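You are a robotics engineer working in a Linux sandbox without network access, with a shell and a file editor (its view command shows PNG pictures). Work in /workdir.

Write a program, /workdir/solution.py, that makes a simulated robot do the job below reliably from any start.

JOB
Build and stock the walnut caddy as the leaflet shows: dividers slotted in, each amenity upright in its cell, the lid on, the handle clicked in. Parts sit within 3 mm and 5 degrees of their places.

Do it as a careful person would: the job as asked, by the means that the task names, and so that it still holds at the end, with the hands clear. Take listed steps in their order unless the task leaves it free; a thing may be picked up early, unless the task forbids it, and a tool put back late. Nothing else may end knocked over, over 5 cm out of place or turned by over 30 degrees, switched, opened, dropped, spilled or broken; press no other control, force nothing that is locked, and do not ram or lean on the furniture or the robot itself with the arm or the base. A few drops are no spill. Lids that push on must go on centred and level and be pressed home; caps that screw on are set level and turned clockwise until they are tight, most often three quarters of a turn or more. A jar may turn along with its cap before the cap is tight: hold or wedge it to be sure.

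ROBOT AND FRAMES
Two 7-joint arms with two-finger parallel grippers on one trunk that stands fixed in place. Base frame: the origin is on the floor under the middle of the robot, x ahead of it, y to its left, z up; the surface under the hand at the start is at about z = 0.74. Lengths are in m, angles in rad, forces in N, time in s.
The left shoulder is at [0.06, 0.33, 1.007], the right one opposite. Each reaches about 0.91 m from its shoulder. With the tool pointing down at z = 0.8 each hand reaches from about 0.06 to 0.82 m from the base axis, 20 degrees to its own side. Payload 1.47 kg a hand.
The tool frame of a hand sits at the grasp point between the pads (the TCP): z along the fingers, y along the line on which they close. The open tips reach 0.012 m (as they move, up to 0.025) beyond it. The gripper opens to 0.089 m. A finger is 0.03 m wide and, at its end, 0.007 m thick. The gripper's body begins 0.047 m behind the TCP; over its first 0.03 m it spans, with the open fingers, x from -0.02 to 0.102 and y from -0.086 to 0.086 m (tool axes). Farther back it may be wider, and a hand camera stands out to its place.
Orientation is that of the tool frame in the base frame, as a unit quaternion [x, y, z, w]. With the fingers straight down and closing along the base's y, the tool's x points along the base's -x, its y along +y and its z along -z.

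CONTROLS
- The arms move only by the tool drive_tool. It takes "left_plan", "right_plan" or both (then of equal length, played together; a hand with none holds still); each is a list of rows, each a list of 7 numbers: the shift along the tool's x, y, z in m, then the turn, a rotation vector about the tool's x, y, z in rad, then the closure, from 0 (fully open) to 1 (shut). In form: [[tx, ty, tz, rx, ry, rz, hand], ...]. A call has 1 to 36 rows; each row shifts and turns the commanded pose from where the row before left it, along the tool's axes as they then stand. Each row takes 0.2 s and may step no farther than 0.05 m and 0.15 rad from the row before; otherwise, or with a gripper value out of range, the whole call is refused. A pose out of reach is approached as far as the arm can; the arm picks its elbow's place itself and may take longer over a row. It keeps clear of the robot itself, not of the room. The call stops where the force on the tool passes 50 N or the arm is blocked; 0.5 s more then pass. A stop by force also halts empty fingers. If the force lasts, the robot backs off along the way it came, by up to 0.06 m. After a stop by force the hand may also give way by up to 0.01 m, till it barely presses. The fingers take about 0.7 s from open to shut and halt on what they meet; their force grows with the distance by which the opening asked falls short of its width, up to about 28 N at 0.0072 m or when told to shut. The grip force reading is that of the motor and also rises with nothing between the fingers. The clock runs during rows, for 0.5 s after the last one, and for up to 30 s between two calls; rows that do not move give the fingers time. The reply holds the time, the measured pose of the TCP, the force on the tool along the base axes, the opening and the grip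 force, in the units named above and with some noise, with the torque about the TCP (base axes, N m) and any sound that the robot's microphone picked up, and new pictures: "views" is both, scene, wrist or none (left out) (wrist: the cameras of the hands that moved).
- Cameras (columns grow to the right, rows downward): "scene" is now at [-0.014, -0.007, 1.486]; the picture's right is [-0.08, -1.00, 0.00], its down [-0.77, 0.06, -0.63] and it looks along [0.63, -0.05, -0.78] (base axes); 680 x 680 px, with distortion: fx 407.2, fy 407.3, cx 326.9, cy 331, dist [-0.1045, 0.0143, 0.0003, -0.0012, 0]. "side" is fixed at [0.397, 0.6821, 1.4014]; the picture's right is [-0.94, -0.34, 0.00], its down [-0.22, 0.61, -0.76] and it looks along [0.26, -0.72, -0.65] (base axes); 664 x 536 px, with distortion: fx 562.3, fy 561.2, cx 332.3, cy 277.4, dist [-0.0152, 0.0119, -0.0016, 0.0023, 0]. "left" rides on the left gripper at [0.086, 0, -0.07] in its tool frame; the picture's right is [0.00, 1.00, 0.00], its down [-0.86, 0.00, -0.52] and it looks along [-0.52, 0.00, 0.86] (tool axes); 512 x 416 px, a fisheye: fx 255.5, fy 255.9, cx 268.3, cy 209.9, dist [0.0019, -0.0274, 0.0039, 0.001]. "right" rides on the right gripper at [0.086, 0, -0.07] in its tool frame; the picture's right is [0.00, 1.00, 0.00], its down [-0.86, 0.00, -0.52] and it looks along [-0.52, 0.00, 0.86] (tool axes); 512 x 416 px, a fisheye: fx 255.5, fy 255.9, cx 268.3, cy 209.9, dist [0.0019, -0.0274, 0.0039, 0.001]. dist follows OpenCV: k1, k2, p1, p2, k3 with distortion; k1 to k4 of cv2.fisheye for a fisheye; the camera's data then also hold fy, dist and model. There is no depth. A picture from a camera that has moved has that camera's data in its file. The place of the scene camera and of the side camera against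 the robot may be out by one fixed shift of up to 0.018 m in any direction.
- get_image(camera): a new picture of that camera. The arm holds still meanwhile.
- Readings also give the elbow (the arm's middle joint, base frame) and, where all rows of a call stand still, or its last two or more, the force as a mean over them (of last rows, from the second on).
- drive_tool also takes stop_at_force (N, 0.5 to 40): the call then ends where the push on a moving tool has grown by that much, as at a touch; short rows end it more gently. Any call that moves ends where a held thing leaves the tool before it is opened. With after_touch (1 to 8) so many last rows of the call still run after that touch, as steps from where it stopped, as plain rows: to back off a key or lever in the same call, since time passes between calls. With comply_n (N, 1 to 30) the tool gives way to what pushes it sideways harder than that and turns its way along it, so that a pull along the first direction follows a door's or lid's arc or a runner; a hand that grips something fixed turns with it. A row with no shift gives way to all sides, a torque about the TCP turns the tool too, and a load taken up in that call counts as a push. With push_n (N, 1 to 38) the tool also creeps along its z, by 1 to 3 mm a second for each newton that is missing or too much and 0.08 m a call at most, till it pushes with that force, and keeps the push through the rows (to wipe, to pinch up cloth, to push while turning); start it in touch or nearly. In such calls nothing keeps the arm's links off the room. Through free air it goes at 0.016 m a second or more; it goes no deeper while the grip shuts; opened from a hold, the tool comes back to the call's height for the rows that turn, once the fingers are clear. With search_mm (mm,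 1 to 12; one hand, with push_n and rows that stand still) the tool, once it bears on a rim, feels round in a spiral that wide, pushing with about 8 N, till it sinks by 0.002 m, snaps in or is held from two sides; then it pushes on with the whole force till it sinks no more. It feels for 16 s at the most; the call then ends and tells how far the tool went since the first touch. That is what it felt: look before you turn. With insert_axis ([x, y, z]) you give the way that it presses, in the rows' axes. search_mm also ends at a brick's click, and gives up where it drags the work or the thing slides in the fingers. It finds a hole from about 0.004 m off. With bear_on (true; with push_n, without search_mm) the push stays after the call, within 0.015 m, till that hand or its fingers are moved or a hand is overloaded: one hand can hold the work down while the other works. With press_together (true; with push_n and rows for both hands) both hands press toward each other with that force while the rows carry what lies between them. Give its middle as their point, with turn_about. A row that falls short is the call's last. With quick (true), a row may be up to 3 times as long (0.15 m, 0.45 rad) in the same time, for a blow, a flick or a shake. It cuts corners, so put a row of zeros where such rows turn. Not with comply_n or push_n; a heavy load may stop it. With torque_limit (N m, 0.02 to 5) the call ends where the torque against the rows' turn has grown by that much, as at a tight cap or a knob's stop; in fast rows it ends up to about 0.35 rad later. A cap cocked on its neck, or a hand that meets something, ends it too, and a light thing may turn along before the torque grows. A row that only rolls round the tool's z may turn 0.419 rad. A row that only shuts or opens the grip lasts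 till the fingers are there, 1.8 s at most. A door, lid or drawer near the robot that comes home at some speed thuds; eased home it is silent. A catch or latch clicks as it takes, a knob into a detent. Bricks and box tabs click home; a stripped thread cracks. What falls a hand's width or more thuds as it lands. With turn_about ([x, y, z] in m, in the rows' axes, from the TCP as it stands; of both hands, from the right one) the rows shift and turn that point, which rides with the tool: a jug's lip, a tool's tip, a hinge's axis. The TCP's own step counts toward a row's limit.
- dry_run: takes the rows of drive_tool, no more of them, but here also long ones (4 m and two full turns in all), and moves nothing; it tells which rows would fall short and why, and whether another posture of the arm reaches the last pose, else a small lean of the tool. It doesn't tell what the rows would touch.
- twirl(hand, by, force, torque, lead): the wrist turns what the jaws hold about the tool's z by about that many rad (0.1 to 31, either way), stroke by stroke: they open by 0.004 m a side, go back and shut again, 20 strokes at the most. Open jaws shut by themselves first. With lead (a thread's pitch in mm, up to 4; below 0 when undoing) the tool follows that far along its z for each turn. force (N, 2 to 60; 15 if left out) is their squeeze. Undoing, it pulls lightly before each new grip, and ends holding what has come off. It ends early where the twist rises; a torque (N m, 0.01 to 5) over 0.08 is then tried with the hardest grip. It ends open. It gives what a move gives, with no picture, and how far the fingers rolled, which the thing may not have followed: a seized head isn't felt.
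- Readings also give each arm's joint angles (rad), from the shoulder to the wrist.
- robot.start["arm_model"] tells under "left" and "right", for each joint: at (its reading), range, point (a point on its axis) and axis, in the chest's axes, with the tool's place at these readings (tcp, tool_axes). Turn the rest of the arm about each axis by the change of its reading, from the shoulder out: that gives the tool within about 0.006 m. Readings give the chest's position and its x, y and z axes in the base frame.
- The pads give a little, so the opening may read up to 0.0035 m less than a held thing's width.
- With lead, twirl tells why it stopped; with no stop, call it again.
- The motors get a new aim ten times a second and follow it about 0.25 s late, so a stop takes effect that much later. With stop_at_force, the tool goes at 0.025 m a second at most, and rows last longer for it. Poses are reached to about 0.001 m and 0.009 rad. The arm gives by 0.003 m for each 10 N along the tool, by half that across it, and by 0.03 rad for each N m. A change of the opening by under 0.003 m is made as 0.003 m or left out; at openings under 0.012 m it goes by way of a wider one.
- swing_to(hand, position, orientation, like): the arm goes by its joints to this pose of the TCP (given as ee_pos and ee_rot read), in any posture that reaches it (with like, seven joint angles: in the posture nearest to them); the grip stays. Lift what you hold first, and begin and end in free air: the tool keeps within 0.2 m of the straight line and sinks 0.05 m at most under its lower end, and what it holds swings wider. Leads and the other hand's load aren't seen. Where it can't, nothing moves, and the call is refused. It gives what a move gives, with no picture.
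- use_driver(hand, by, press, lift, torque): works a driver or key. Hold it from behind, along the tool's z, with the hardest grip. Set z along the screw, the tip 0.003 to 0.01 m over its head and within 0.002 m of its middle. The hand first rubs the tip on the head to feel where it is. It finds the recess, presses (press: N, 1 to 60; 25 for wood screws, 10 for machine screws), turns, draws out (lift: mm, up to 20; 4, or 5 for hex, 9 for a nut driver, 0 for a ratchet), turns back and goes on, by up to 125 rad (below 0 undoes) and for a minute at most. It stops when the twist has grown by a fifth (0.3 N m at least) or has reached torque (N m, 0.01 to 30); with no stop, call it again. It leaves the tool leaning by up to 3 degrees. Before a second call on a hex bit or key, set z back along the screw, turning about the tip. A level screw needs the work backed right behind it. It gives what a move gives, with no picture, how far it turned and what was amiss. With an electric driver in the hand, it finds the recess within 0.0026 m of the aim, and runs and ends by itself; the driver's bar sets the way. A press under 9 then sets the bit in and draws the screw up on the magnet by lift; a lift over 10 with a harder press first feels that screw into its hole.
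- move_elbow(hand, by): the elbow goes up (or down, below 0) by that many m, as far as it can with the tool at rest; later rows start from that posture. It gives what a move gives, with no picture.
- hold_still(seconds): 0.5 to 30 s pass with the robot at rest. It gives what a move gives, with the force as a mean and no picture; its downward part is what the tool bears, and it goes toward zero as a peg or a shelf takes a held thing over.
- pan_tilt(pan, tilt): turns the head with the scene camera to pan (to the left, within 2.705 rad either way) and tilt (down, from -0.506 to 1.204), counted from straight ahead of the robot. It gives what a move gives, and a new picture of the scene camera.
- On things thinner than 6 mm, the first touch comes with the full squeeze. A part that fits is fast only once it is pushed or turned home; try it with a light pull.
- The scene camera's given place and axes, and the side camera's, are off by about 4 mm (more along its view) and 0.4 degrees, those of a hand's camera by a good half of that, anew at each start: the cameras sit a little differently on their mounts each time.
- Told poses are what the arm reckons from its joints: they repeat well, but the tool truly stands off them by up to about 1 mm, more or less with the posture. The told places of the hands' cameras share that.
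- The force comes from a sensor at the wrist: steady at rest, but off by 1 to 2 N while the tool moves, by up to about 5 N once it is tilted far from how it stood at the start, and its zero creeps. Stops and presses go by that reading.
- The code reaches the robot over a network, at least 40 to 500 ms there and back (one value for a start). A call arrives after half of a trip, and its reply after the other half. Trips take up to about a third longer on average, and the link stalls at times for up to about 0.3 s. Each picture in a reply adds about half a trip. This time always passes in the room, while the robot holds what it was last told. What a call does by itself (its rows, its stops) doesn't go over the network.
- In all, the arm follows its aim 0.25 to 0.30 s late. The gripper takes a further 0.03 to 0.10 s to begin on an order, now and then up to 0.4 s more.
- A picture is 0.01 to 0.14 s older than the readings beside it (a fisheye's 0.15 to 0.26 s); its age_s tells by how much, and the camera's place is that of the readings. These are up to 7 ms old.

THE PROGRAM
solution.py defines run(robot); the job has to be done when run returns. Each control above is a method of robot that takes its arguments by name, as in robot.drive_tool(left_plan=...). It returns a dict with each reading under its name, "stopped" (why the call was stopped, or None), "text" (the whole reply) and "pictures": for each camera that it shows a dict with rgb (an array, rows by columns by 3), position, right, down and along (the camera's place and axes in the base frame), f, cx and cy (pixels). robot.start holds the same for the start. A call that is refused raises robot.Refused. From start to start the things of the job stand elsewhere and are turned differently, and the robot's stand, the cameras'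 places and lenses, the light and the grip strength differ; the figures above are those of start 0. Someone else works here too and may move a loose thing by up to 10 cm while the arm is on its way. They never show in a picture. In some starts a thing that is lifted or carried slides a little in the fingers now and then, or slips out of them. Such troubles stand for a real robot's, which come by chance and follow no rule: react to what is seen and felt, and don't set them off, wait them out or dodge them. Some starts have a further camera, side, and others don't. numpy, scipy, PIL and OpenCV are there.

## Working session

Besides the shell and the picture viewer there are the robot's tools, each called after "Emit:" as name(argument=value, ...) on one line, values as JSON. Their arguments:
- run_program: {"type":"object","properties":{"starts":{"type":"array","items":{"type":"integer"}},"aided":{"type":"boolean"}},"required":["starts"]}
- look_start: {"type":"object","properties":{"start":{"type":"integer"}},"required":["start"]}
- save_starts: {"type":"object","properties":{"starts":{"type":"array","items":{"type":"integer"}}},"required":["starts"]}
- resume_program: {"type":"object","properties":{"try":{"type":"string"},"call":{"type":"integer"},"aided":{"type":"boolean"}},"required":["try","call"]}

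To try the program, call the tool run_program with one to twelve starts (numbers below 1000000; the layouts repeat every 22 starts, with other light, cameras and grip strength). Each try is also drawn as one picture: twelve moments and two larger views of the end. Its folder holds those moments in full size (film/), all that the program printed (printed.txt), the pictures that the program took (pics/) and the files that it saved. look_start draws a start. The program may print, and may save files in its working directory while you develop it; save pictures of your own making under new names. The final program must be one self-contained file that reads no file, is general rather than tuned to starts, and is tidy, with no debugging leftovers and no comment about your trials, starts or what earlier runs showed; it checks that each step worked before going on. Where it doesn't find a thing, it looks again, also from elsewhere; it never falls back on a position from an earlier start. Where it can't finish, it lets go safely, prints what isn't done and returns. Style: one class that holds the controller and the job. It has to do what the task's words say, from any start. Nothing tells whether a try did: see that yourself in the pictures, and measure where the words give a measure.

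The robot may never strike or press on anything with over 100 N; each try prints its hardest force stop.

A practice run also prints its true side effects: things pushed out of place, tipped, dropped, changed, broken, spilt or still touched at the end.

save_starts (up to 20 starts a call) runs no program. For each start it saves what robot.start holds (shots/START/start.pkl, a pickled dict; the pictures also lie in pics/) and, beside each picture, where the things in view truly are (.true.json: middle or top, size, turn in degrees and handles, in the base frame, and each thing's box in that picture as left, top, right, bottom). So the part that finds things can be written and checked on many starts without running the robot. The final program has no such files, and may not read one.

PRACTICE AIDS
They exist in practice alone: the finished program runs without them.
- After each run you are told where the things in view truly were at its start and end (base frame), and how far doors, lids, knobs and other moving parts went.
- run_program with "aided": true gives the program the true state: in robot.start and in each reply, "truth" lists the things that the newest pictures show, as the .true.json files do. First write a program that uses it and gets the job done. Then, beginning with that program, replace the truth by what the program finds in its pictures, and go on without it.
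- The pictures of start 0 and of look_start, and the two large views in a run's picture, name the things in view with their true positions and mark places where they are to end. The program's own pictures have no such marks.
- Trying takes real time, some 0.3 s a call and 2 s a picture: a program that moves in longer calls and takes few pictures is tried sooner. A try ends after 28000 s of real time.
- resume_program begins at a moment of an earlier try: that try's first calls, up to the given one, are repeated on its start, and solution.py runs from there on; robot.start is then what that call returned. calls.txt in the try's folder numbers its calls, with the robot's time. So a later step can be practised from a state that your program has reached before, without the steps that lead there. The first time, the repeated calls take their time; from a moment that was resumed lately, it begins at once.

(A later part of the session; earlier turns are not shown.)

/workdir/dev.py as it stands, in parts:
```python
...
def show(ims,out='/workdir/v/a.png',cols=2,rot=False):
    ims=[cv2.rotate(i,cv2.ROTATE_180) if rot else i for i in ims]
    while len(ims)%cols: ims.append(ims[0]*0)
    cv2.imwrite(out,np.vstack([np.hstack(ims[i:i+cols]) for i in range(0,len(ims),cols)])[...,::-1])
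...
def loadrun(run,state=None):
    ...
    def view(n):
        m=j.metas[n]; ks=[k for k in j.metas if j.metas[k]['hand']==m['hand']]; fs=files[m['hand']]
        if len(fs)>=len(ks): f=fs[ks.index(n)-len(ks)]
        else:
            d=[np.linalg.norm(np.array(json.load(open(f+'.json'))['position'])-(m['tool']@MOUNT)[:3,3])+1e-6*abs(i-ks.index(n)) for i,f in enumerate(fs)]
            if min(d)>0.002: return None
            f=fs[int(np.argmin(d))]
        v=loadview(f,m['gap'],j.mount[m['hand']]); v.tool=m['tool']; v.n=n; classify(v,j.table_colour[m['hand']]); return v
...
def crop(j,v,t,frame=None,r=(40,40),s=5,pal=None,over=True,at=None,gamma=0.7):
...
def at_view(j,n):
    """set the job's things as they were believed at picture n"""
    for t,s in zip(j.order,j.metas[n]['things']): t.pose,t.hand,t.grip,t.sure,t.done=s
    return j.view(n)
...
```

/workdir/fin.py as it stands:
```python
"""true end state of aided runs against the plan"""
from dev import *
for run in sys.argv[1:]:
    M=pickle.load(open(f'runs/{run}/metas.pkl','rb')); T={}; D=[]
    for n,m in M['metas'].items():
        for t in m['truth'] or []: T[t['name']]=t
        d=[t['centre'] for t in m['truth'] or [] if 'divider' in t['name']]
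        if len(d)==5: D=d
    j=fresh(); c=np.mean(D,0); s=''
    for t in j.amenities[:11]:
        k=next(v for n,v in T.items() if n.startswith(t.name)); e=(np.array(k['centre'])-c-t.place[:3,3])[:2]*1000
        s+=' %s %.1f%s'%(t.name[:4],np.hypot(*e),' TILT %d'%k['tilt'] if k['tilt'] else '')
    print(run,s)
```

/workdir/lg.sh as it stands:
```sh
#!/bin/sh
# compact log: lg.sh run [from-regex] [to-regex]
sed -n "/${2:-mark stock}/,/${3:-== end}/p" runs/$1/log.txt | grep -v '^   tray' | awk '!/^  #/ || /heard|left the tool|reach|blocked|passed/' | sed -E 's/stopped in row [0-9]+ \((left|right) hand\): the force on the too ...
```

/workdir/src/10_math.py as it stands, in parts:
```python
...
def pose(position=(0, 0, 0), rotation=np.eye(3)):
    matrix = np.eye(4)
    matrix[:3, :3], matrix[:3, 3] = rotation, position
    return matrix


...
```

Emit:
run_program(starts=[45,56,57,58,61,63], aided=true)

```text
start 45: the program ran to its end; ended at 1338 s after 603 calls; force stops 0; side effects: none; picture: runs/020_start45/film.png
truly, at the start (base frame, m): long divider middle [0.68, -0.065, 0.767], turned -90.0 degrees; long divider middle [0.718, -0.065, 0.767], turned -90.0 degrees; short divider middle [0.605, 0.245, 0.767], turned 0.0 degrees; short divider middle [0.605, 0.2, 0.767], turned 0.0 degrees; short divider middle [0.605, 0.155, 0.767], turned 0.0 degrees; mouth rinse middle [0.838, -0.398, 0.757], turned -91.0 degrees; hair balm middle [0.712, -0.206, 0.798], turned 144.0 degrees; bath foam middle [0.687, -0.48, 0.756], turned -4.0 degrees; hand cream middle [0.834, -0.314, 0.756], turned -87.0 degrees; sewing kit carton middle [0.569, -0.372, 0.785], turned -97.0 degrees; shoe sponge carton middle [0.65, -0.3, 0.785],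 turned -92.0 degrees; cotton buds carton middle [0.569, -0.3, 0.785], turned -87.0 degrees; shaving foam carton middle [0.609, -0.229, 0.785], turned -57.0 degrees; face scrub pot middle [0.46, -0.349, 0.775], turned 78.0 degrees; body butter pot middle [0.402, -0.412, 0.763], turned -134.0 degrees; foot soak pot middle [0.631, -0.393, 0.775], turned 68.0 degrees
truly, at the end (base frame, m): long divider middle [0.532, -0.045, 0.777], turned -90.0 degrees; long divider middle [0.584, -0.045, 0.777], turned -90.0 degrees; short divider middle [0.558, 0.007, 0.777], turned 0.0 degrees; short divider middle [0.558, -0.045, 0.777], turned 0.0 degrees; short divider middle [0.558, -0.097, 0.777], turned 0.0 degrees; mouth rinse middle [0.61, 0.033, 0.808], turned 18.0 degrees; hair balm middle [0.612, -0.02, 0.808], turned 158.0 degrees; bath foam middle [0.61, -0.071, 0.808], turned 158.0 degrees; hand cream middle [0.612, -0.122, 0.808], turned -126.0 degrees; sewing kit carton middle [0.559, 0.032, 0.795], turned 0.0 degrees; shoe sponge carton middle [0.559, -0.018, 0.795], turned -90.0 degrees; cotton buds carton middle [0.559, -0.071, 0.795], turned -90.0 degrees; shaving foam carton middle [0.559, -0.123, 0.795], turned 0.0 degrees; face scrub pot middle [0.508, 0.033, 0.785], turned 123.0 degrees; body butter pot middle [0.508, -0.02, 0.785], turned -89.0 degrees; foot soak pot middle [0.506, -0.071, 0.785], turned 98.0 degrees
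done [2, 1, 1, 1, 1, 2, 1, 1, 3, 2, 1, 1, 5, 1, 1, 1, 1, 1, 1]

start 56: the program ran to its end; ended at 3049 s after 1416 calls; force stops 4, the hardest at 70 N; side effects: none; picture: runs/020_start56/film.png
truly, at the start (base frame, m): long divider middle [0.68, 0.035, 0.767], turned -90.0 degrees; long divider middle [0.718, 0.035, 0.767], turned -90.0 degrees; short divider middle [0.605, 0.345, 0.767], turned 0.0 degrees; short divider middle [0.605, 0.3, 0.767], turned 0.0 degrees; short divider middle [0.605, 0.255, 0.767], turned 0.0 degrees; mouth rinse middle [0.702, -0.295, 0.798], turned 171.0 degrees; hair balm middle [0.705, -0.127, 0.798], turned -6.0 degrees; bath foam middle [0.646, -0.379, 0.756], turned -174.0 degrees; hand cream middle [0.843, -0.203, 0.756], turned 89.0 degrees; sewing kit carton middle [0.569, -0.272, 0.785], turned -97.0 degrees; shoe sponge carton middle [0.65, -0.2, 0.785], turned -92.0 degrees; cotton buds carton middle [0.569, -0.2, 0.785], turned -87.0 degrees; shaving foam carton middle [0.634, -0.111, 0.785], turned -106.0 degrees; face scrub pot middle [0.403, -0.282, 0.759], turned 97.0 degrees; body butter pot middle [0.384, -0.182, 0.763], turned -35.0 degrees; foot soak pot middle [0.56, -0.111, 0.775], turned 66.0 degrees
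truly, at the end (base frame, m): long divider middle [0.532, 0.055, 0.777], turned -90.0 degrees; long divider middle [0.584, 0.055, 0.777], turned -90.0 degrees; short divider middle [0.558, 0.107, 0.777], turned 0.0 degrees; short divider middle [0.558, 0.055, 0.777], turned 0.0 degrees; short divider middle [0.558, 0.003, 0.777], turned 0.0 degrees; mouth rinse middle [0.609, 0.134, 0.808], turned -159.0 degrees; hair balm middle [0.61, 0.081, 0.808], turned 9.0 degrees; bath foam middle [0.612, 0.03, 0.808], turned -144.0 degrees; hand cream middle [0.611, -0.023, 0.808], turned 172.0 degrees; sewing kit carton middle [0.557, 0.133, 0.795], turned 0.0 degrees; shoe sponge carton middle [0.557, 0.082, 0.795], turned -90.0 degrees; cotton buds carton middle [0.559, 0.03, 0.795], turned -90.0 degrees; shaving foam carton middle [0.558, -0.022, 0.795], turned -90.0 degrees; face scrub pot middle [0.508, 0.133, 0.785], turned -171.0 degrees; body butter pot middle [0.507, 0.08, 0.785], turned -6.0 degrees; foot soak pot middle [0.506, 0.029, 0.785], turned 66.0 degrees
GAVE UP the lid won't go to its place

start 57: the program ran to its end; ended at 1289 s after 573 calls; force stops 0; side effects: none; picture: runs/020_start57/film.png
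truly, at the start (base frame, m): long divider middle [0.68, 0.035, 0.767], turned -90.0 degrees; long divider middle [0.718, 0.035, 0.767], turned -90.0 degrees; short divider middle [0.605, 0.345, 0.767], turned 0.0 degrees; short divider middle [0.605, 0.3, 0.767], turned 0.0 degrees; short divider middle [0.605, 0.255, 0.767], turned 0.0 degrees; mouth rinse middle [0.704, -0.36, 0.756], turned 1.0 degrees; hair balm middle [0.731, -0.128, 0.798], turned -95.0 degrees; bath foam middle [0.629, -0.357, 0.756], turned -4.0 degrees; hand cream middle [0.752, -0.214, 0.798], turned 108.0 degrees; sewing kit carton middle [0.575, -0.256, 0.785], turned -68.0 degrees; shoe sponge carton middle [0.652, -0.236, 0.785], turned 150.0 degrees; cotton buds carton middle [0.569, -0.2, 0.785], turned -87.0 degrees; shaving foam carton middle [0.65, -0.128, 0.785], turned -82.0 degrees; face scrub pot middle [0.552, -0.35, 0.758], turned -176.0 degrees; body butter pot middle [0.4, -0.247, 0.763], turned 120.0 degrees; foot soak pot middle [0.569, -0.128, 0.775], turned -90.0 degrees
truly, at the end (base frame, m): long divider middle [0.532, 0.055, 0.777], turned -90.0 degrees; long divider middle [0.584, 0.055, 0.777], turned -90.0 degrees; short divider middle [0.558, 0.107, 0.777], turned 0.0 degrees; short divider middle [0.558, 0.056, 0.777], turned 0.0 degrees; short divider middle [0.558, 0.003, 0.777], turned 0.0 degrees; mouth rinse middle [0.611, 0.133, 0.808], turned 10.0 degrees; hair balm middle [0.611, 0.082, 0.808], turned -65.0 degrees; bath foam middle [0.61, 0.03, 0.808], turned 175.0 degrees; hand cream middle [0.61, -0.021, 0.808], turned 123.0 degrees; sewing kit carton middle [0.558, 0.134, 0.795], turned 0.0 degrees; shoe sponge carton middle [0.558, 0.082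, 0.795], turned 180.0 degrees; cotton buds carton middle [0.558, 0.03, 0.795], turned -90.0 degrees; shaving foam carton middle [0.559, -0.021, 0.795], turned -90.0 degrees; face scrub pot middle [0.506, 0.133, 0.785], turned -71.0 degrees; body butter pot middle [0.507, 0.082, 0.785], turned 150.0 degrees; foot soak pot middle [0.506, 0.029, 0.785], turned -78.0 degrees
done [1, 1, 1, 1, 1, 2, 1, 1, 1, 3, 1, 1, 1, 1, 2, 1, 1, 1, 1]

start 58: the program ran to its end; ended at 1292 s after 488 calls; force stops 0; side effects: none; picture: runs/020_start58/film.png
truly, at the start (base frame, m): long divider middle [0.73, 0.135, 0.767], turned -90.0 degrees; long divider middle [0.768, 0.135, 0.767], turned -90.0 degrees; short divider middle [0.655, 0.445, 0.767], turned 0.0 degrees; short divider middle [0.655, 0.4, 0.767], turned 0.0 degrees; short divider middle [0.655, 0.355, 0.767], turned 0.0 degrees; mouth rinse middle [0.744, -0.277, 0.756], turned -3.0 degrees; hair balm middle [0.781, -0.028, 0.798], turned -95.0 degrees; bath foam middle [0.686, -0.262, 0.756], turned -177.0 degrees; hand cream middle [0.872, -0.124, 0.757], turned 92.0 degrees; sewing kit carton middle [0.619, -0.172, 0.785], turned -97.0 degrees; shoe sponge carton middle [0.687, -0.117, 0.785], turned -159.0 degrees; cotton buds carton middle [0.619, -0.1, 0.785], turned -87.0 degrees; shaving foam carton middle [0.698, -0.017, 0.785], turned -71.0 degrees; face scrub pot middle [0.443, -0.114, 0.763], turned 12.0 degrees; body butter pot middle [0.518, -0.192, 0.775], turned 10.0 degrees; foot soak pot middle [0.619, -0.028, 0.775], turned -90.0 degrees
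truly, at the end (base frame, m): long divider middle [0.582, 0.155, 0.777], turned -90.0 degrees; long divider middle [0.634, 0.155, 0.777], turned -90.0 degrees; short divider middle [0.608, 0.207, 0.777], turned 0.0 degrees; short divider middle [0.608, 0.155, 0.777], turned 0.0 degrees; short divider middle [0.608, 0.103, 0.777], turned 0.0 degrees; mouth rinse middle [0.66, 0.234, 0.808], turned 128.0 degrees; hair balm middle [0.661, 0.181, 0.808], turned -80.0 degrees; bath foam middle [0.66, 0.13, 0.808], turned -142.0 degrees; hand cream middle [0.661, 0.077, 0.808], turned 139.0 degrees; sewing kit carton middle [0.609, 0.233, 0.795], turned -90.0 degrees; shoe sponge carton middle [0.608, 0.181, 0.795], turned -180.0 degrees; cotton buds carton middle [0.608, 0.129, 0.795], turned -90.0 degrees; shaving foam carton middle [0.609, 0.078, 0.795], turned 0.0 degrees; face scrub pot middle [0.557, 0.233, 0.785], turned 42.0 degrees; body butter pot middle [0.556, 0.181, 0.785], turned 40.0 degrees; foot soak pot middle [0.556, 0.129, 0.785], turned -75.0 degrees
done [1, 1, 1, 1, 1, 1, 1, 1, 4, 1, 1, 1, 2, 1, 1, 1, 1, 1, 1]

start 61: the program ran to its end; ended at 1499 s after 596 calls; force stops 0; side effects: none; picture: runs/020_start61/film.png
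truly, at the start (base frame, m): long divider middle [0.68, 0.035, 0.767], turned -90.0 degrees; long divider middle [0.718, 0.035, 0.767], turned -90.0 degrees; short divider middle [0.605, 0.345, 0.767], turned 0.0 degrees; short divider middle [0.605, 0.3, 0.767], turned 0.0 degrees; short divider middle [0.605, 0.255, 0.767], turned 0.0 degrees; mouth rinse middle [0.699, -0.276, 0.798], turned -86.0 degrees; hair balm middle [0.724, -0.135, 0.798], turned 71.0 degrees; bath foam middle [0.636, -0.298, 0.798], turned 118.0 degrees; hand cream middle [0.731, -0.2, 0.798], turned -65.0 degrees; sewing kit carton middle [0.569, -0.272, 0.785], turned -97.0 degrees; shoe sponge carton middle [0.823, -0.295, 0.758], turned -19.0 degrees; cotton buds carton middle [0.569, -0.2, 0.785], turned -87.0 degrees; shaving foam carton middle [0.65, -0.128, 0.785], turned -82.0 degrees; face scrub pot middle [0.499, -0.234, 0.775], turned -172.0 degrees; body butter pot middle [0.501, -0.36, 0.758], turned -178.0 degrees; foot soak pot middle [0.569, -0.128, 0.775], turned -90.0 degrees
truly, at the end (base frame, m): long divider middle [0.532, 0.055, 0.777], turned -90.0 degrees; long divider middle [0.584, 0.055, 0.777], turned -90.0 degrees; short divider middle [0.558, 0.107, 0.777], turned 0.0 degrees; short divider middle [0.558, 0.055, 0.777], turned 0.0 degrees; short divider middle [0.558, 0.003, 0.777], turned 0.0 degrees; mouth rinse middle [0.609, 0.132, 0.808], turned -56.0 degrees; hair balm middle [0.611, 0.081, 0.808], turned 100.0 degrees; bath foam middle [0.611, 0.029, 0.808], turned 148.0 degrees; hand cream middle [0.611, -0.023, 0.808], turned -51.0 degrees; sewing kit carton middle [0.559, 0.133, 0.795], turned 0.0 degrees; shoe sponge carton middle [0.559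, 0.082, 0.795], turned -90.0 degrees; cotton buds carton middle [0.559, 0.029, 0.795], turned -90.0 degrees; shaving foam carton middle [0.558, -0.023, 0.795], turned -90.0 degrees; face scrub pot middle [0.506, 0.133, 0.785], turned -144.0 degrees; body butter pot middle [0.507, 0.08, 0.785], turned -117.0 degrees; foot soak pot middle [0.507, 0.029, 0.785], turned -75.0 degrees
done [1, 1, 1, 1, 1, 1, 2, 2, 1, 1, 5, 1, 1, 1, 2, 2, 1, 2, 1]

start 63: the program ran to its end; ended at 1181 s after 506 calls; force stops 0; side effects: none; picture: runs/020_start63/film.png
truly, at the start (base frame, m): long divider middle [0.68, 0.085, 0.767], turned -90.0 degrees; long divider middle [0.718, 0.085, 0.767], turned -90.0 degrees; short divider middle [0.605, 0.395, 0.767], turned 0.0 degrees; short divider middle [0.605, 0.35, 0.767], turned 0.0 degrees; short divider middle [0.605, 0.305, 0.767], turned 0.0 degrees; mouth rinse middle [0.766, -0.244, 0.798], turned -139.0 degrees; hair balm middle [0.731, -0.078, 0.798], turned -95.0 degrees; bath foam middle [0.671, -0.217, 0.798], turned 7.0 degrees; hand cream middle [0.844, -0.166, 0.757], turned 90.0 degrees; sewing kit carton middle [0.6, -0.243, 0.785], turned -92.0 degrees; shoe sponge carton middle [0.674, -0.156, 0.785], turned 99.0 degrees; cotton buds carton middle [0.616, -0.141, 0.785], turned 25.0 degrees; shaving foam carton middle [0.624, -0.054, 0.785], turned 5.0 degrees; face scrub pot middle [0.404, -0.224, 0.758], turned -95.0 degrees; body butter pot middle [0.469, -0.069, 0.775], turned -100.0 degrees; foot soak pot middle [0.569, -0.078, 0.775], turned -90.0 degrees
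truly, at the end (base frame, m): long divider middle [0.532, 0.105, 0.777], turned -90.0 degrees; long divider middle [0.584, 0.105, 0.777], turned -90.0 degrees; short divider middle [0.558, 0.157, 0.777], turned 0.0 degrees; short divider middle [0.558, 0.105, 0.777], turned 0.0 degrees; short divider middle [0.558, 0.053, 0.777], turned 0.0 degrees; mouth rinse middle [0.61, 0.183, 0.808], turned -93.0 degrees; hair balm middle [0.61, 0.132, 0.808], turned -80.0 degrees; bath foam middle [0.61, 0.079, 0.808], turned 37.0 degrees; hand cream middle [0.612, 0.027, 0.808], turned 117.0 degrees; sewing kit carton middle [0.559, 0.183, 0.795], turned 0.0 degrees; shoe sponge carton middle [0.56, 0.131, 0.795], turned -180.0 degrees; cotton buds carton middle [0.558, 0.08, 0.795], turned 0.0 degrees; shaving foam carton middle [0.559, 0.026, 0.795], turned 0.0 degrees; face scrub pot middle [0.507, 0.182, 0.785], turned -79.0 degrees; body butter pot middle [0.506, 0.13, 0.785], turned -84.0 degrees; foot soak pot middle [0.507, 0.079, 0.785], turned -76.0 degrees
done [1, 1, 1, 1, 1, 1, 1, 2, 2, 1, 1, 1, 2, 1, 2, 1, 1, 1, 1]
```

```bash
cd /workdir && python fin.py 020_start45 020_start56 020_start57 020_start58 020_start61 020_start63; ls runs/020_start56/film | head -20; W=170 ./lg.sh 020_start56 'mark foot soak' | head -120
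```

```text
020_start45  mout 0.0 hair 2.2 bath 0.0 hand 2.2 sewi 1.4 shoe 1.4 cott 1.0 shav 1.0 face 2.0 body 2.2 foot 0.0
020_start56  mout 1.4 hair 0.0 bath 2.2 hand 1.0 sewi 1.0 shoe 1.4 cott 1.4 shav 1.0 face 2.0 body 1.4 foot 0.0
020_start57  mout 1.0 hair 1.3 bath 0.8 hand 1.8 sewi 0.8 shoe 0.8 cott 0.8 shav 2.1 face 0.2 body 1.3 foot 0.2
020_start58  mout 1.0 hair 1.0 bath 1.0 hand 1.0 sewi 1.0 shoe 0.0 cott 0.0 shav 1.4 face 1.0 body 0.0 foot 0.0
020_start61  mout 1.4 hair 1.0 bath 1.0 hand 1.0 sewi 1.0 shoe 1.4 cott 1.0 shav 0.0 face 0.0 body 1.4 foot 1.0
020_start63  mout 0.0 hair 1.0 bath 0.0 hand 2.0 sewi 1.0 shoe 2.0 cott 1.0 shav 1.4 face 1.4 body 1.0 foot 1.0
00_0s.png
01_51s.png
02_162s.png
03_261s.png
04_413s.png
05_800s.png
06_990s.png
07_1360s.png
08_1673s.png
09_2055s.png
10_2802s.png
11_3049s.png
== mark foot soak call 447 t1103 cpu 98
   track mouth rinse [0.6092 0.1344 0.7625] tilt 0.1 yaw -119.9 1.19 moved [0.5 0.1 0.3]
   misfit mouth rinse 1.2 0.1
   track hair balm [0.6103 0.0811 0.7626] tilt 0.2 yaw -15.0 1.2 moved [ 0.5  0.2 -0.2]
   misfit hair balm 0.4 0.2
   track bath foam [0.6116 0.0295 0.7627] tilt 0.0 yaw 15.0 1.2 moved [ 0.8 -0.5  0.3]
   misfit bath foam 1.8 0.0
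   track hand cream [0.6099 -0.0234 0.7628] tilt 0.4 yaw 60.2 0.94 moved [ 0.1 -0.1 -0.1]
   misfit hand cream 0.8 0.4
   track sewing kit [0.5571 0.1331 0.7620] tilt 0.2 yaw 0.4 1.09 moved [-0.4  0.1  0.1]
   marks 7.8803616 None
   misfit sewing kit 0.7 0.5
   track shoe sponge [0.5568 0.0819 0.7624] tilt 0.1 yaw -89.7 0.85 moved [-0.1 -0.  -0.1]
   marks 16.849995 None
   misfit shoe sponge 1.2 0.3
   track cotton buds [0.5587 0.0305 0.7624] tilt 0.1 yaw -90.0 1.11 moved [-0.2 -0.5 -0.1]
   marks 8.092755 None
   misfit cotton buds 1.4 0.1
   track shaving foam [0.5579 -0.0221 0.7621] tilt 0.1 yaw -89.9 1.16 moved [-0.   0.  -0.2]
   marks 3.9367678 None
   misfit shaving foam 0.7 0.1
   track face scrub [0.5076 0.1329 0.7620] tilt 0.4 yaw -0.3 1.18 moved [ 0.6  0.1 -0.8]
   marks 4.439906 None
   misfit face scrub 1.6 0.4
   track body butter [0.5067 0.0806 0.7620] tilt 0.3 yaw 44.9 1.12 moved [ 0.5  0.3 -0.6]
   marks 2.6402473 None
   misfit body butter 1.1 0.3
   track foot soak [0.5059 0.0294 0.7619] tilt 0.2 yaw 44.9 0.97 moved [ 0.6  0.1 -0.6]
   marks 2.962765 None
   misfit foot soak 0.2 0.2
   track cream jar [0.5072 -0.0228 0.7621] tilt 0.3 yaw -0.0 0.85 moved [ 1.   0.8 -0.3]
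   marks 3.1400046 None
   misfit cream jar 1.3 0.3
   misfit lid 271.0 0.0
 plan lid home r (sl0 w0.7 r13.5)>(sl0 w0.9 r7.0) c0.1 g22
   track lid [0.4149 0.2313 0.7398] tilt 0.0 yaw 0.0 1.11 moved [ 0.4 -0.1  0. ]
   grip 0.0147 27.7 [0.5 0.1 2.3] [ 0.1861 -1.1418 -1.5566]
   load right 1 shift [-1.7 -0.1  0.8] turn [-0.  -0.9  0. ] [0.64 0.65]
   in [0. 0. 0.] [ 1.2 -0.2  6.5]
   in [1.3 0.  0. ] [ 1.3 -0.3  6.3]
   in [-1.3  0.   0. ] [-1.9 -0.   6.5]
   in [0.7 1.1 0. ] [1.1 1.  6.6]
   in [-0.7 -1.1  0. ] [-0.7 -0.6  6.4]
   in [-0.6  1.1  0. ] [-0.7  0.5  6.4]
   in [ 0.7 -1.1  0. ] [ 0.5 -0.9  6.4]
   load left 1 shift [-0.8  0.  -1. ] turn [-0.   0.4  0. ] [0.59 0.63]
   in [0. 0. 0.] [-0.  -0.5  7.9]
   in [1.3 0.  0. ] [1.4 0.7 7.7]
   in [-1.3  0.   0. ] [-1.5 -0.2  7.8]
   in [0.7 1.1 0. ] [1.3 0.9 7.6]
   in [-0.7 -1.1  0. ] [-1.  -1.3  7.7]
   in [-0.6  1.1  0. ] [-0.1  2.   7.7]
   in [ 0.7 -1.1  0. ] [-0.3 -1.7  7.9]
   load left 1 shift [-0.1  0.   0.2] turn [ 0.   0.4 -0. ] [0.6  0.67]
   in [0. 0. 0.] [0.9 0.2 7.4]
   in [1.3 0.  0. ] [ 1.  -0.3  7.6]
   in [-1.3  0.   0. ] [-0.8 -0.1  7.4]
   in [0.7 1.1 0. ] [0.8 1.3 7.3]
   in [-0.7 -1.1  0. ] [-0.7 -1.1  7.3]
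   in [-0.6  1.1  0. ] [-0.5  0.7  7.6]
   in [ 0.7 -1.1  0. ] [ 0.6 -0.8  7.2]
   in [0. 0. 0.] [-0.7  0.1  1. ]
  REFUSED swing_to it found no way there; nothing moved
  REFUSED swing_to it found no way there; nothing moved
  REFUSED swing_to it found no way there; nothing moved
  REFUSED swing_to it found no way there; nothing moved
   find lid 3 [0.4138 0.2297 0.7403] tilt 0.0 yaw -0.0 1.28
   misfit lid 269.6 0.0
 plan lid home r (sl0 w0.7 r14.1)>(sl0 w0.9 r7.0) c0.1 g22
   track lid [0.4136 0.2299 0.7403] tilt 0.0 yaw 0.0 1.13 moved [-0.3  0.3 -0. ]
   grip 0.0147 27.9 [ 0.  -0.1  0.5] [ 0.8412 -0.2511 -0.096 ]
   load right 1 shift [ 0.1  0.3 -0.7] turn [ 0.  -0.9  0. ] [0.7  0.75]
   in [0. 0. 0.] [ 1.  -0.1  7.1]
   in [1.3 0.  0. ] [0.8 0.  7.2]
   in [-1.3  0.   0. ] [-1.4  0.   6.9]
   in [0.7 1.1 0. ] [1.  1.3 6.9]
   in [-0.7 -1.1  0. ] [-0.7 -1.5  7. ]
   in [-0.6  1.1  0. ] [-1.3  0.9  6.8]
   in [ 0.7 -1.1  0. ] [ 0.8 -1.1  6.9]
   load left 2 shift [ 0.2 -0.1 -0.8] turn [-0.  -0.1 -0. ] [0.81 0.79]
   in [0. 0. 0.] [ 0.5 -0.   7.7]
   in [1.3 0.  0. ] [1.3 0.  7.9]
   in [-1.3  0.   0. ] [-1.5  0.3  7.8]
   in [0.7 1.1 0. ] [0.6 0.8 7.9]
   in [-0.7 -1.1  0. ] [-0.1 -1.2  7.9]
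   in [-0.6  1.1  0. ] [-1.2  1.   7.7]
   in [ 0.7 -1.1  0. ] [ 0.5 -0.9  7.7]
   load left 2 shift [ 0.   0.2 -0.8] turn [-0.  -0.3 -0. ] [0.81 0.85]
   in [0. 0. 0.] [-0.1 -0.2  8.3]
   in [1.3 0.  0. ] [ 2.  -0.2  8.4]
   in [-1.3  0.   0. ] [-2.3 -0.2  8.2]
   in [0.7 1.1 0. ] [1.3 1.6 8.2]
   in [-0.7 -1.1  0. ] [-0.9 -1.2  8.2]
   in [-0.6  1.1  0. ] [-0.6  0.9  8.2]
   in [ 0.7 -1.1  0. ] [ 0.9 -1.1  8.1]
  #614 t1453 drive r [0.4606, 0.1141, 0.8599]  F [3.1, -12.9, 0.4] T [1.59, 0.4, -0.33] gap 0.0144 27.8  right hand out of reach, approached as far as the arm can: row 7 
   find lid 3 [0.3476 0.1166 0.7400] tilt 0.0 yaw -0.0 1.24
   misfit lid 212.1 0.0
 plan lid home l (sl0 w0.6 r14.0)>(sl0 w0.7 r7.0) c0.1 g22
   track lid [0.3478 0.1165 0.7403] tilt 0.0 yaw -0.0 1.14 moved [ 0.2 -0.1  0. ]
   grip 0.0144 27.8 [ 0.8 -0.4 -1. ] [ 0.3759 -0.6433 -0.2432]
   load left 1 shift [-2.4  0.3  1.5] turn [-0.   0.4 -0. ] [0.71 0.68]
   in [0. 0. 0.] [0.7 0.2 5.4]
   in [1.3 0.  0. ] [0.8 0.4 5.4]
   in [-1.3  0.   0. ] [-1.2 -0.9  5.4]
   in [0.7 1.1 0. ] [1.1 1.2 5.4]
   in [-0.7 -1.1  0. ] [-0.5 -0.5  5.4]
   in [-0.6  1.1  0. ] [-0.9  0.4  5.4]
   in [ 0.7 -1.1  0. ] [ 0.2 -0.3  5.1]
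   load right 1 shift [-0.3  0.1 -1.3] turn [ 0.  -0.6  0. ] [0.44 0.41]
   in [0. 0. 0.] [-0.3  0.2  6.9]
   in [1.3 0.  0. ] [ 1.6 -0.3  6.7]
   in [-1.3  0.   0. ] [-1.  -0.6  6.8]
   in [0.7 1.1 0. ] [0.5 1.7 6.8]
   in [-0.7 -1.1  0. ] [-0.4 -1.5  6.5]
   in [-0.6  1.1  0. ] [-1.1  0.9  6.8]
   in [ 0.7 -1.1  0. ] [ 0.5 -0.7  6.9]
   load right 1 shift [ 0.6  0.1 -0.9] turn [ 0.  -0.3  0. ] [0.7 0.7]
   in [0. 0. 0.] [ 0.5 -0.9  7.6]
   in [1.3 0.  0. ] [1.  0.6 7.8]
```

View /workdir/runs/020_start56/film.png

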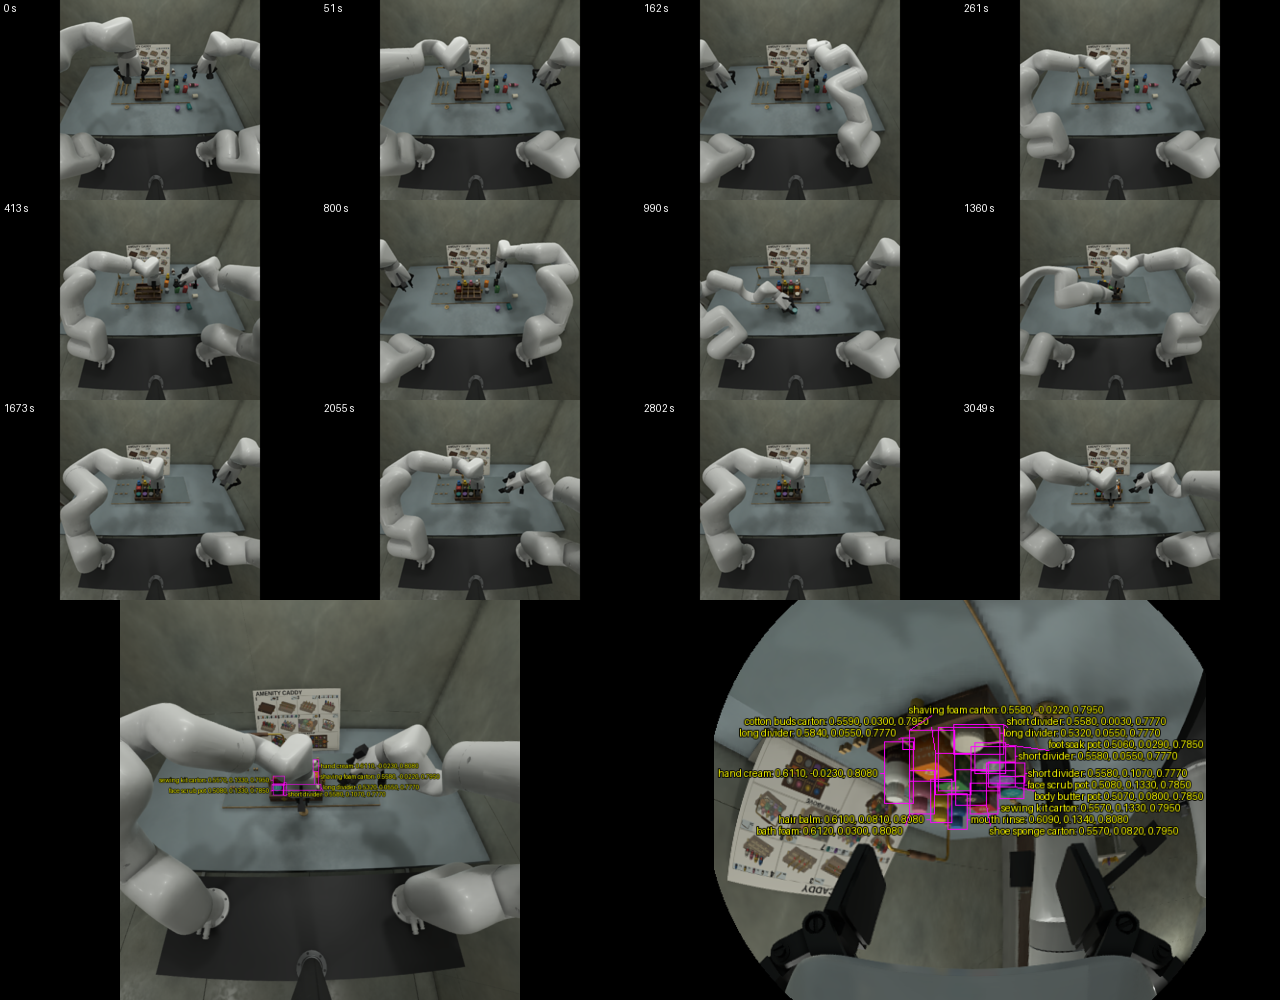

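```bash
cd /workdir && W=170 ./lg.sh 020_start56 'mark shaving foam' 'mark cream jar' | head -40; grep -n 'cream jar' runs/020_start56/log.txt | head; sed -n 30,80p dev.py
```

```text
== mark shaving foam call 357 t886 cpu 91
   misfit cream jar 335.1 90.5
 plan cream jar aside l (sl55 w2.5 r6.0)>(sl35 w2.4 r14.3) c3.0 g22
   track cream jar [0.5142 -0.3783 0.7599] tilt 88.8 yaw -84.7 1.08 moved [0.9 0.  0.3]
   marks None None
   grip 0.0375 28.1 [ 0.9 -0.3 -0.8] [ 0.1347  0.445  -0.5982]
   load left 1 shift [ 0.3  0.  -0.2] turn [-0.4 -1.2  0.3] [1.03 1.02]
   in [0. 0. 0.] [-0.4 -0.3  0.6]
   track cream jar [0.3197 -0.0003 0.7403] tilt 0.3 yaw 75.0 0.9 moved [ 0.1 -0.  -0. ]
   marks None None
   misfit cream jar 187.4 0.3
 plan cream jar home l (sl0 w0.6 r30.0)>(sl0 w0.7 r4.5) c0.1 g22
   track cream jar [0.3183 0.0007 0.7403] tilt 0.3 yaw 75.0 0.61 moved [-1.4  1.   0. ]
   marks 1.0583719 None
   grip 0.0375 27.9 [ 0.5 -0.3 -0.5] [-0.0681 -0.2008  0.7639]
   load left 1 shift [-0.9 -0.2  0.3] turn [-0.1 -1.4 -0. ] [0.97 0.97]
   in [0. 0. 0.] [ 0.8 -0.   0.1]
   track cream jar [0.5063 -0.0234 0.7625] tilt 0.2 yaw 0.0 0.87 moved [-0.5 -0.5  0. ]
   marks 1.806434 None
   misfit cream jar 0.9 0.2
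== mark cream jar call 387 t960 cpu 93
57:   find cream jar 22 [0.5134 -0.3791 0.7590] tilt 88.7 az 95 yaw -87.4 1.06
70:   find cream jar 3 [0.5134 -0.3784 0.7591] tilt 89.5 az 95 yaw -86.1 1.16
482:   misfit cream jar 335.1 90.5
483: plan cream jar aside l (sl55 w2.5 r6.0)>(sl35 w2.4 r14.3) c3.0 g22
487:   track cream jar [0.5142 -0.3783 0.7599] tilt 88.8 az 95 yaw -84.7 1.08 moved [0.9 0.  0.3]
501:   track cream jar [0.3197 -0.0003 0.7403] tilt 0.3 az -93 yaw 75.0 0.9 moved [ 0.1 -0.  -0. ]
503:   misfit cream jar 187.4 0.3
504: plan cream jar home l (sl0 w0.6 r30.0)>(sl0 w0.7 r4.5) c0.1 g22
508:   track cream jar [0.3183 0.0007 0.7403] tilt 0.3 az -101 yaw 75.0 0.61 moved [-1.4  1.   0. ]
524:   track cream jar [0.5063 -0.0234 0.7625] tilt 0.2 az 140 yaw 0.0 0.87 moved [-0.5 -0.5  0. ]
    if sh.kind=='carton' and t['tilt']>45: R=turn(Z*t['yaw']*DEG)@turn(Y*t['tilt']*DEG)
    return pose(np.array(t['centre'])-R@sh.middle,R)
_src=''.join(open(_f).read() for _f in sorted(glob.glob('/workdir/src/[5-8]*.py')))
open('/workdir/v/_cls.py','w').write(_src); exec(compile(_src,'/workdir/v/_cls.py','exec'))
def fresh(i=0): return CaddyBuilder(Record(start=pickle.load(open(f'/workdir/shots/{i}/start.pkl','rb'))))
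def adopt(j,st):
    """take a pickled state over into a job made by the present code"""
    for k,v in st.items():
        if k in ('reading','arms','aim','asked_gap','mount','table_colour','parked','station'): setattr(j,k,v)
    j.order=[]; left=list(j.things)
    for b in st['things']:
        a=left.pop([x.name for x in left].index(b.name)); j.order.append(a)
        for k in vars(a):
            if k not in ('name','shape','place') and hasattr(b,k): setattr(a,k,getattr(b,k))
    if j.station is not None:
        j.tops,j.fixtures=(placed(s,j.station) for s in workbench())
        j.fixtures+=[s for s in st['fixtures'] if s.colour=='wood']
        if j.leaflet.pose is None: j.leaflet.pose,j.leaflet.sure=j.station@pose((0.24,-0.005,-MAT)),True
def loadrun(run,state=None):
    M=pickle.load(open(f'/workdir/runs/{run}/metas.pkl','rb'))
    j=fresh(); adopt(j,M['state'] if state is None else pickle.load(open(f'/workdir/runs/{run}/state_{state:03d}.pkl','rb'))); j.metas=M['metas']; j.run=run
    files={h:[f[:-5] for f in sorted(glob.glob(f'/workdir/runs/{run}/pics/*_{h}.json'),key=lambda f:int(os.path.basename(f).split('_')[0])) if '/000_' not in f] for h in HANDS}
    def view(n):
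        m=j.metas[n]; ks=[k for k in j.metas if j.metas[k]['hand']==m['hand']]; fs=files[m['hand']]
        if len(fs)>=len(ks): f=fs[ks.index(n)-len(ks)]
        else:
            d=[np.linalg.norm(np.array(json.load(open(f+'.json'))['position'])-(m['tool']@MOUNT)[:3,3])+1e-6*abs(i-ks.index(n)) for i,f in enumerate(fs)]
            if min(d)>0.002: return None
            f=fs[int(np.argmin(d))]
        v=loadview(f,m['gap'],j.mount[m['hand']]); v.tool=m['tool']; v.n=n; classify(v,j.table_colour[m['hand']]); return v
    j.view=view
    return j
def overlay(j,v,scale=1,things=None):
    im=canvas(v,scale)
    for t in things or j.things:
        if t.pose is None: continue
        j.screen_for(t,[v]); p,_=outline(t.shape,t.pose,v.frame[:3,3]); dots(im,v,p[unblocked(v,p,project(v,p))][::(2 if scale==1 else 1)],scale,r=6)
    im=cv2.rotate(im,cv2.ROTATE_180); cv2.putText(im,str(v.n),(5,20),0,0.7,(0,255,255),2); return im
def crop(j,v,t,frame=None,r=(40,40),s=5,pal=None,over=True,at=None,gamma=0.7):
    frame=t.pose if frame is None else frame
    u=project(v,apply(frame,t.shape.middle if at is None else at)); j.screen_for(t,[v]); im=canvas(v,s,gamma)
    if pal:
        px=lattice(np.arange(v.image.shape[0]*1.),np.arange(v.image.shape[1]*1.))[:,::-1]
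        im=cv2.resize(np.uint8(255*np.dstack([likeness(v,list(COLOURS).index(c),px).reshape(v.image.shape[:2]) for c in pal]).clip(0,1)),None,fx=s,fy=s,interpolation=cv2.INTER_NEAREST)
    if over:
        p,_=outline(t.shape,frame,v.frame[:3,3]); dots(im,v,p[unblocked(v,p,project(v,p))],s,r=14,col=(255,0,255))
    im=cv2.getRectSubPix(im,(2*r[0]*s,2*r[1]*s),(float(u[0]*s),float(u[1]*s)))
    im=cv2.rotate(im,cv2.ROTATE_180); cv2.putText(im,str(v.n),(5,20),0,0.7,(0,255,255),2); return im
def at_view(j,n):
    """set the job's things as they were believed at picture n"""
    for t,s in zip(j.order,j.metas[n]['things']): t.pose,t.hand,t.grip,t.sure,t.done=s
```

```bash
cd /workdir && sed -n '66,76p' runs/020_start56/log.txt | cut -c1-150; cat > t3.py <<'E'
from dev import *
j=loadrun('020_start56'); ims=[]
ns=sorted(j.metas)
sel=[n for n in ns if 40<n<75 or 357<n<390 or 447<n<470]
for n in sel:
    at_view(j,n); t=j.jar
    if t.pose is None: continue
    v=j.view(n)
    if np.linalg.norm(v.frame[:3,3]-t.pose[:3,3])>0.33: continue
    ims.append(crop(j,v,t,r=(40,40),s=3,over=False))
print(len(ims)); show(ims[:20],cols=5)
E
python t3.py
```

```text
   marks 19.247759 None
  #64 t168 drive r [0.4929, -0.3479, 0.8869] e[-0.4 0.2 -0.5|-4 -2 -0] F [0.5, 0.0, -0.3] T [0.01, 0.07, 0.0] gap 0.0888 0.1   
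  #66 t172 drive r [0.5073, -0.3371, 0.8874] e[-0.1 0.1 -0.0|-1 -2 -1] F [0.3, 0.0, -0.2] T [0.0, 0.06, -0.01] gap 0.0888 0.1   
  #68 t176 drive r [0.5275, -0.3441, 0.8872] e[-0.0 0.2 -0.2|-4 -2 1] F [-0.1, 0.2, -0.4] T [-0.06, 0.0, 0.0] gap 0.0888 0.1   
   find cream jar 3 [0.5134 -0.3784 0.7591] tilt 89.5 az 95 yaw -86.1 1.16
   marks None None
  #70 t180 drive r [0.5274, -0.3445, 1.03] e[-0.1 -0.2 0.0|-4 -2 1] F [0.1, 0.0, 0.1] T [-0.01, 0.01, 0.0] gap 0.0888 0.0   
  #71 t183 swing r [0.4005, -0.4199, 1.03]  F [0.3, -0.1, -0.2] T [0.02, 0.06, 0.01] gap 0.0888 0.0   
  #72 t190 swing l [0.3921, -0.0961, 1.0302]  F [0.3, -0.1, -0.1] T [0.02, 0.03, -0.04] gap 0.0888 0.2   
  #73 t193 drive l [0.5007, -0.2335, 0.8952] e[0.3 -0.1 -0.3|-1 -1 1] F [-0.1, 0.2, -0.1] T [-0.02, -0.03, -0.02] gap 0.0888 0.0   
   marks None None
17
```

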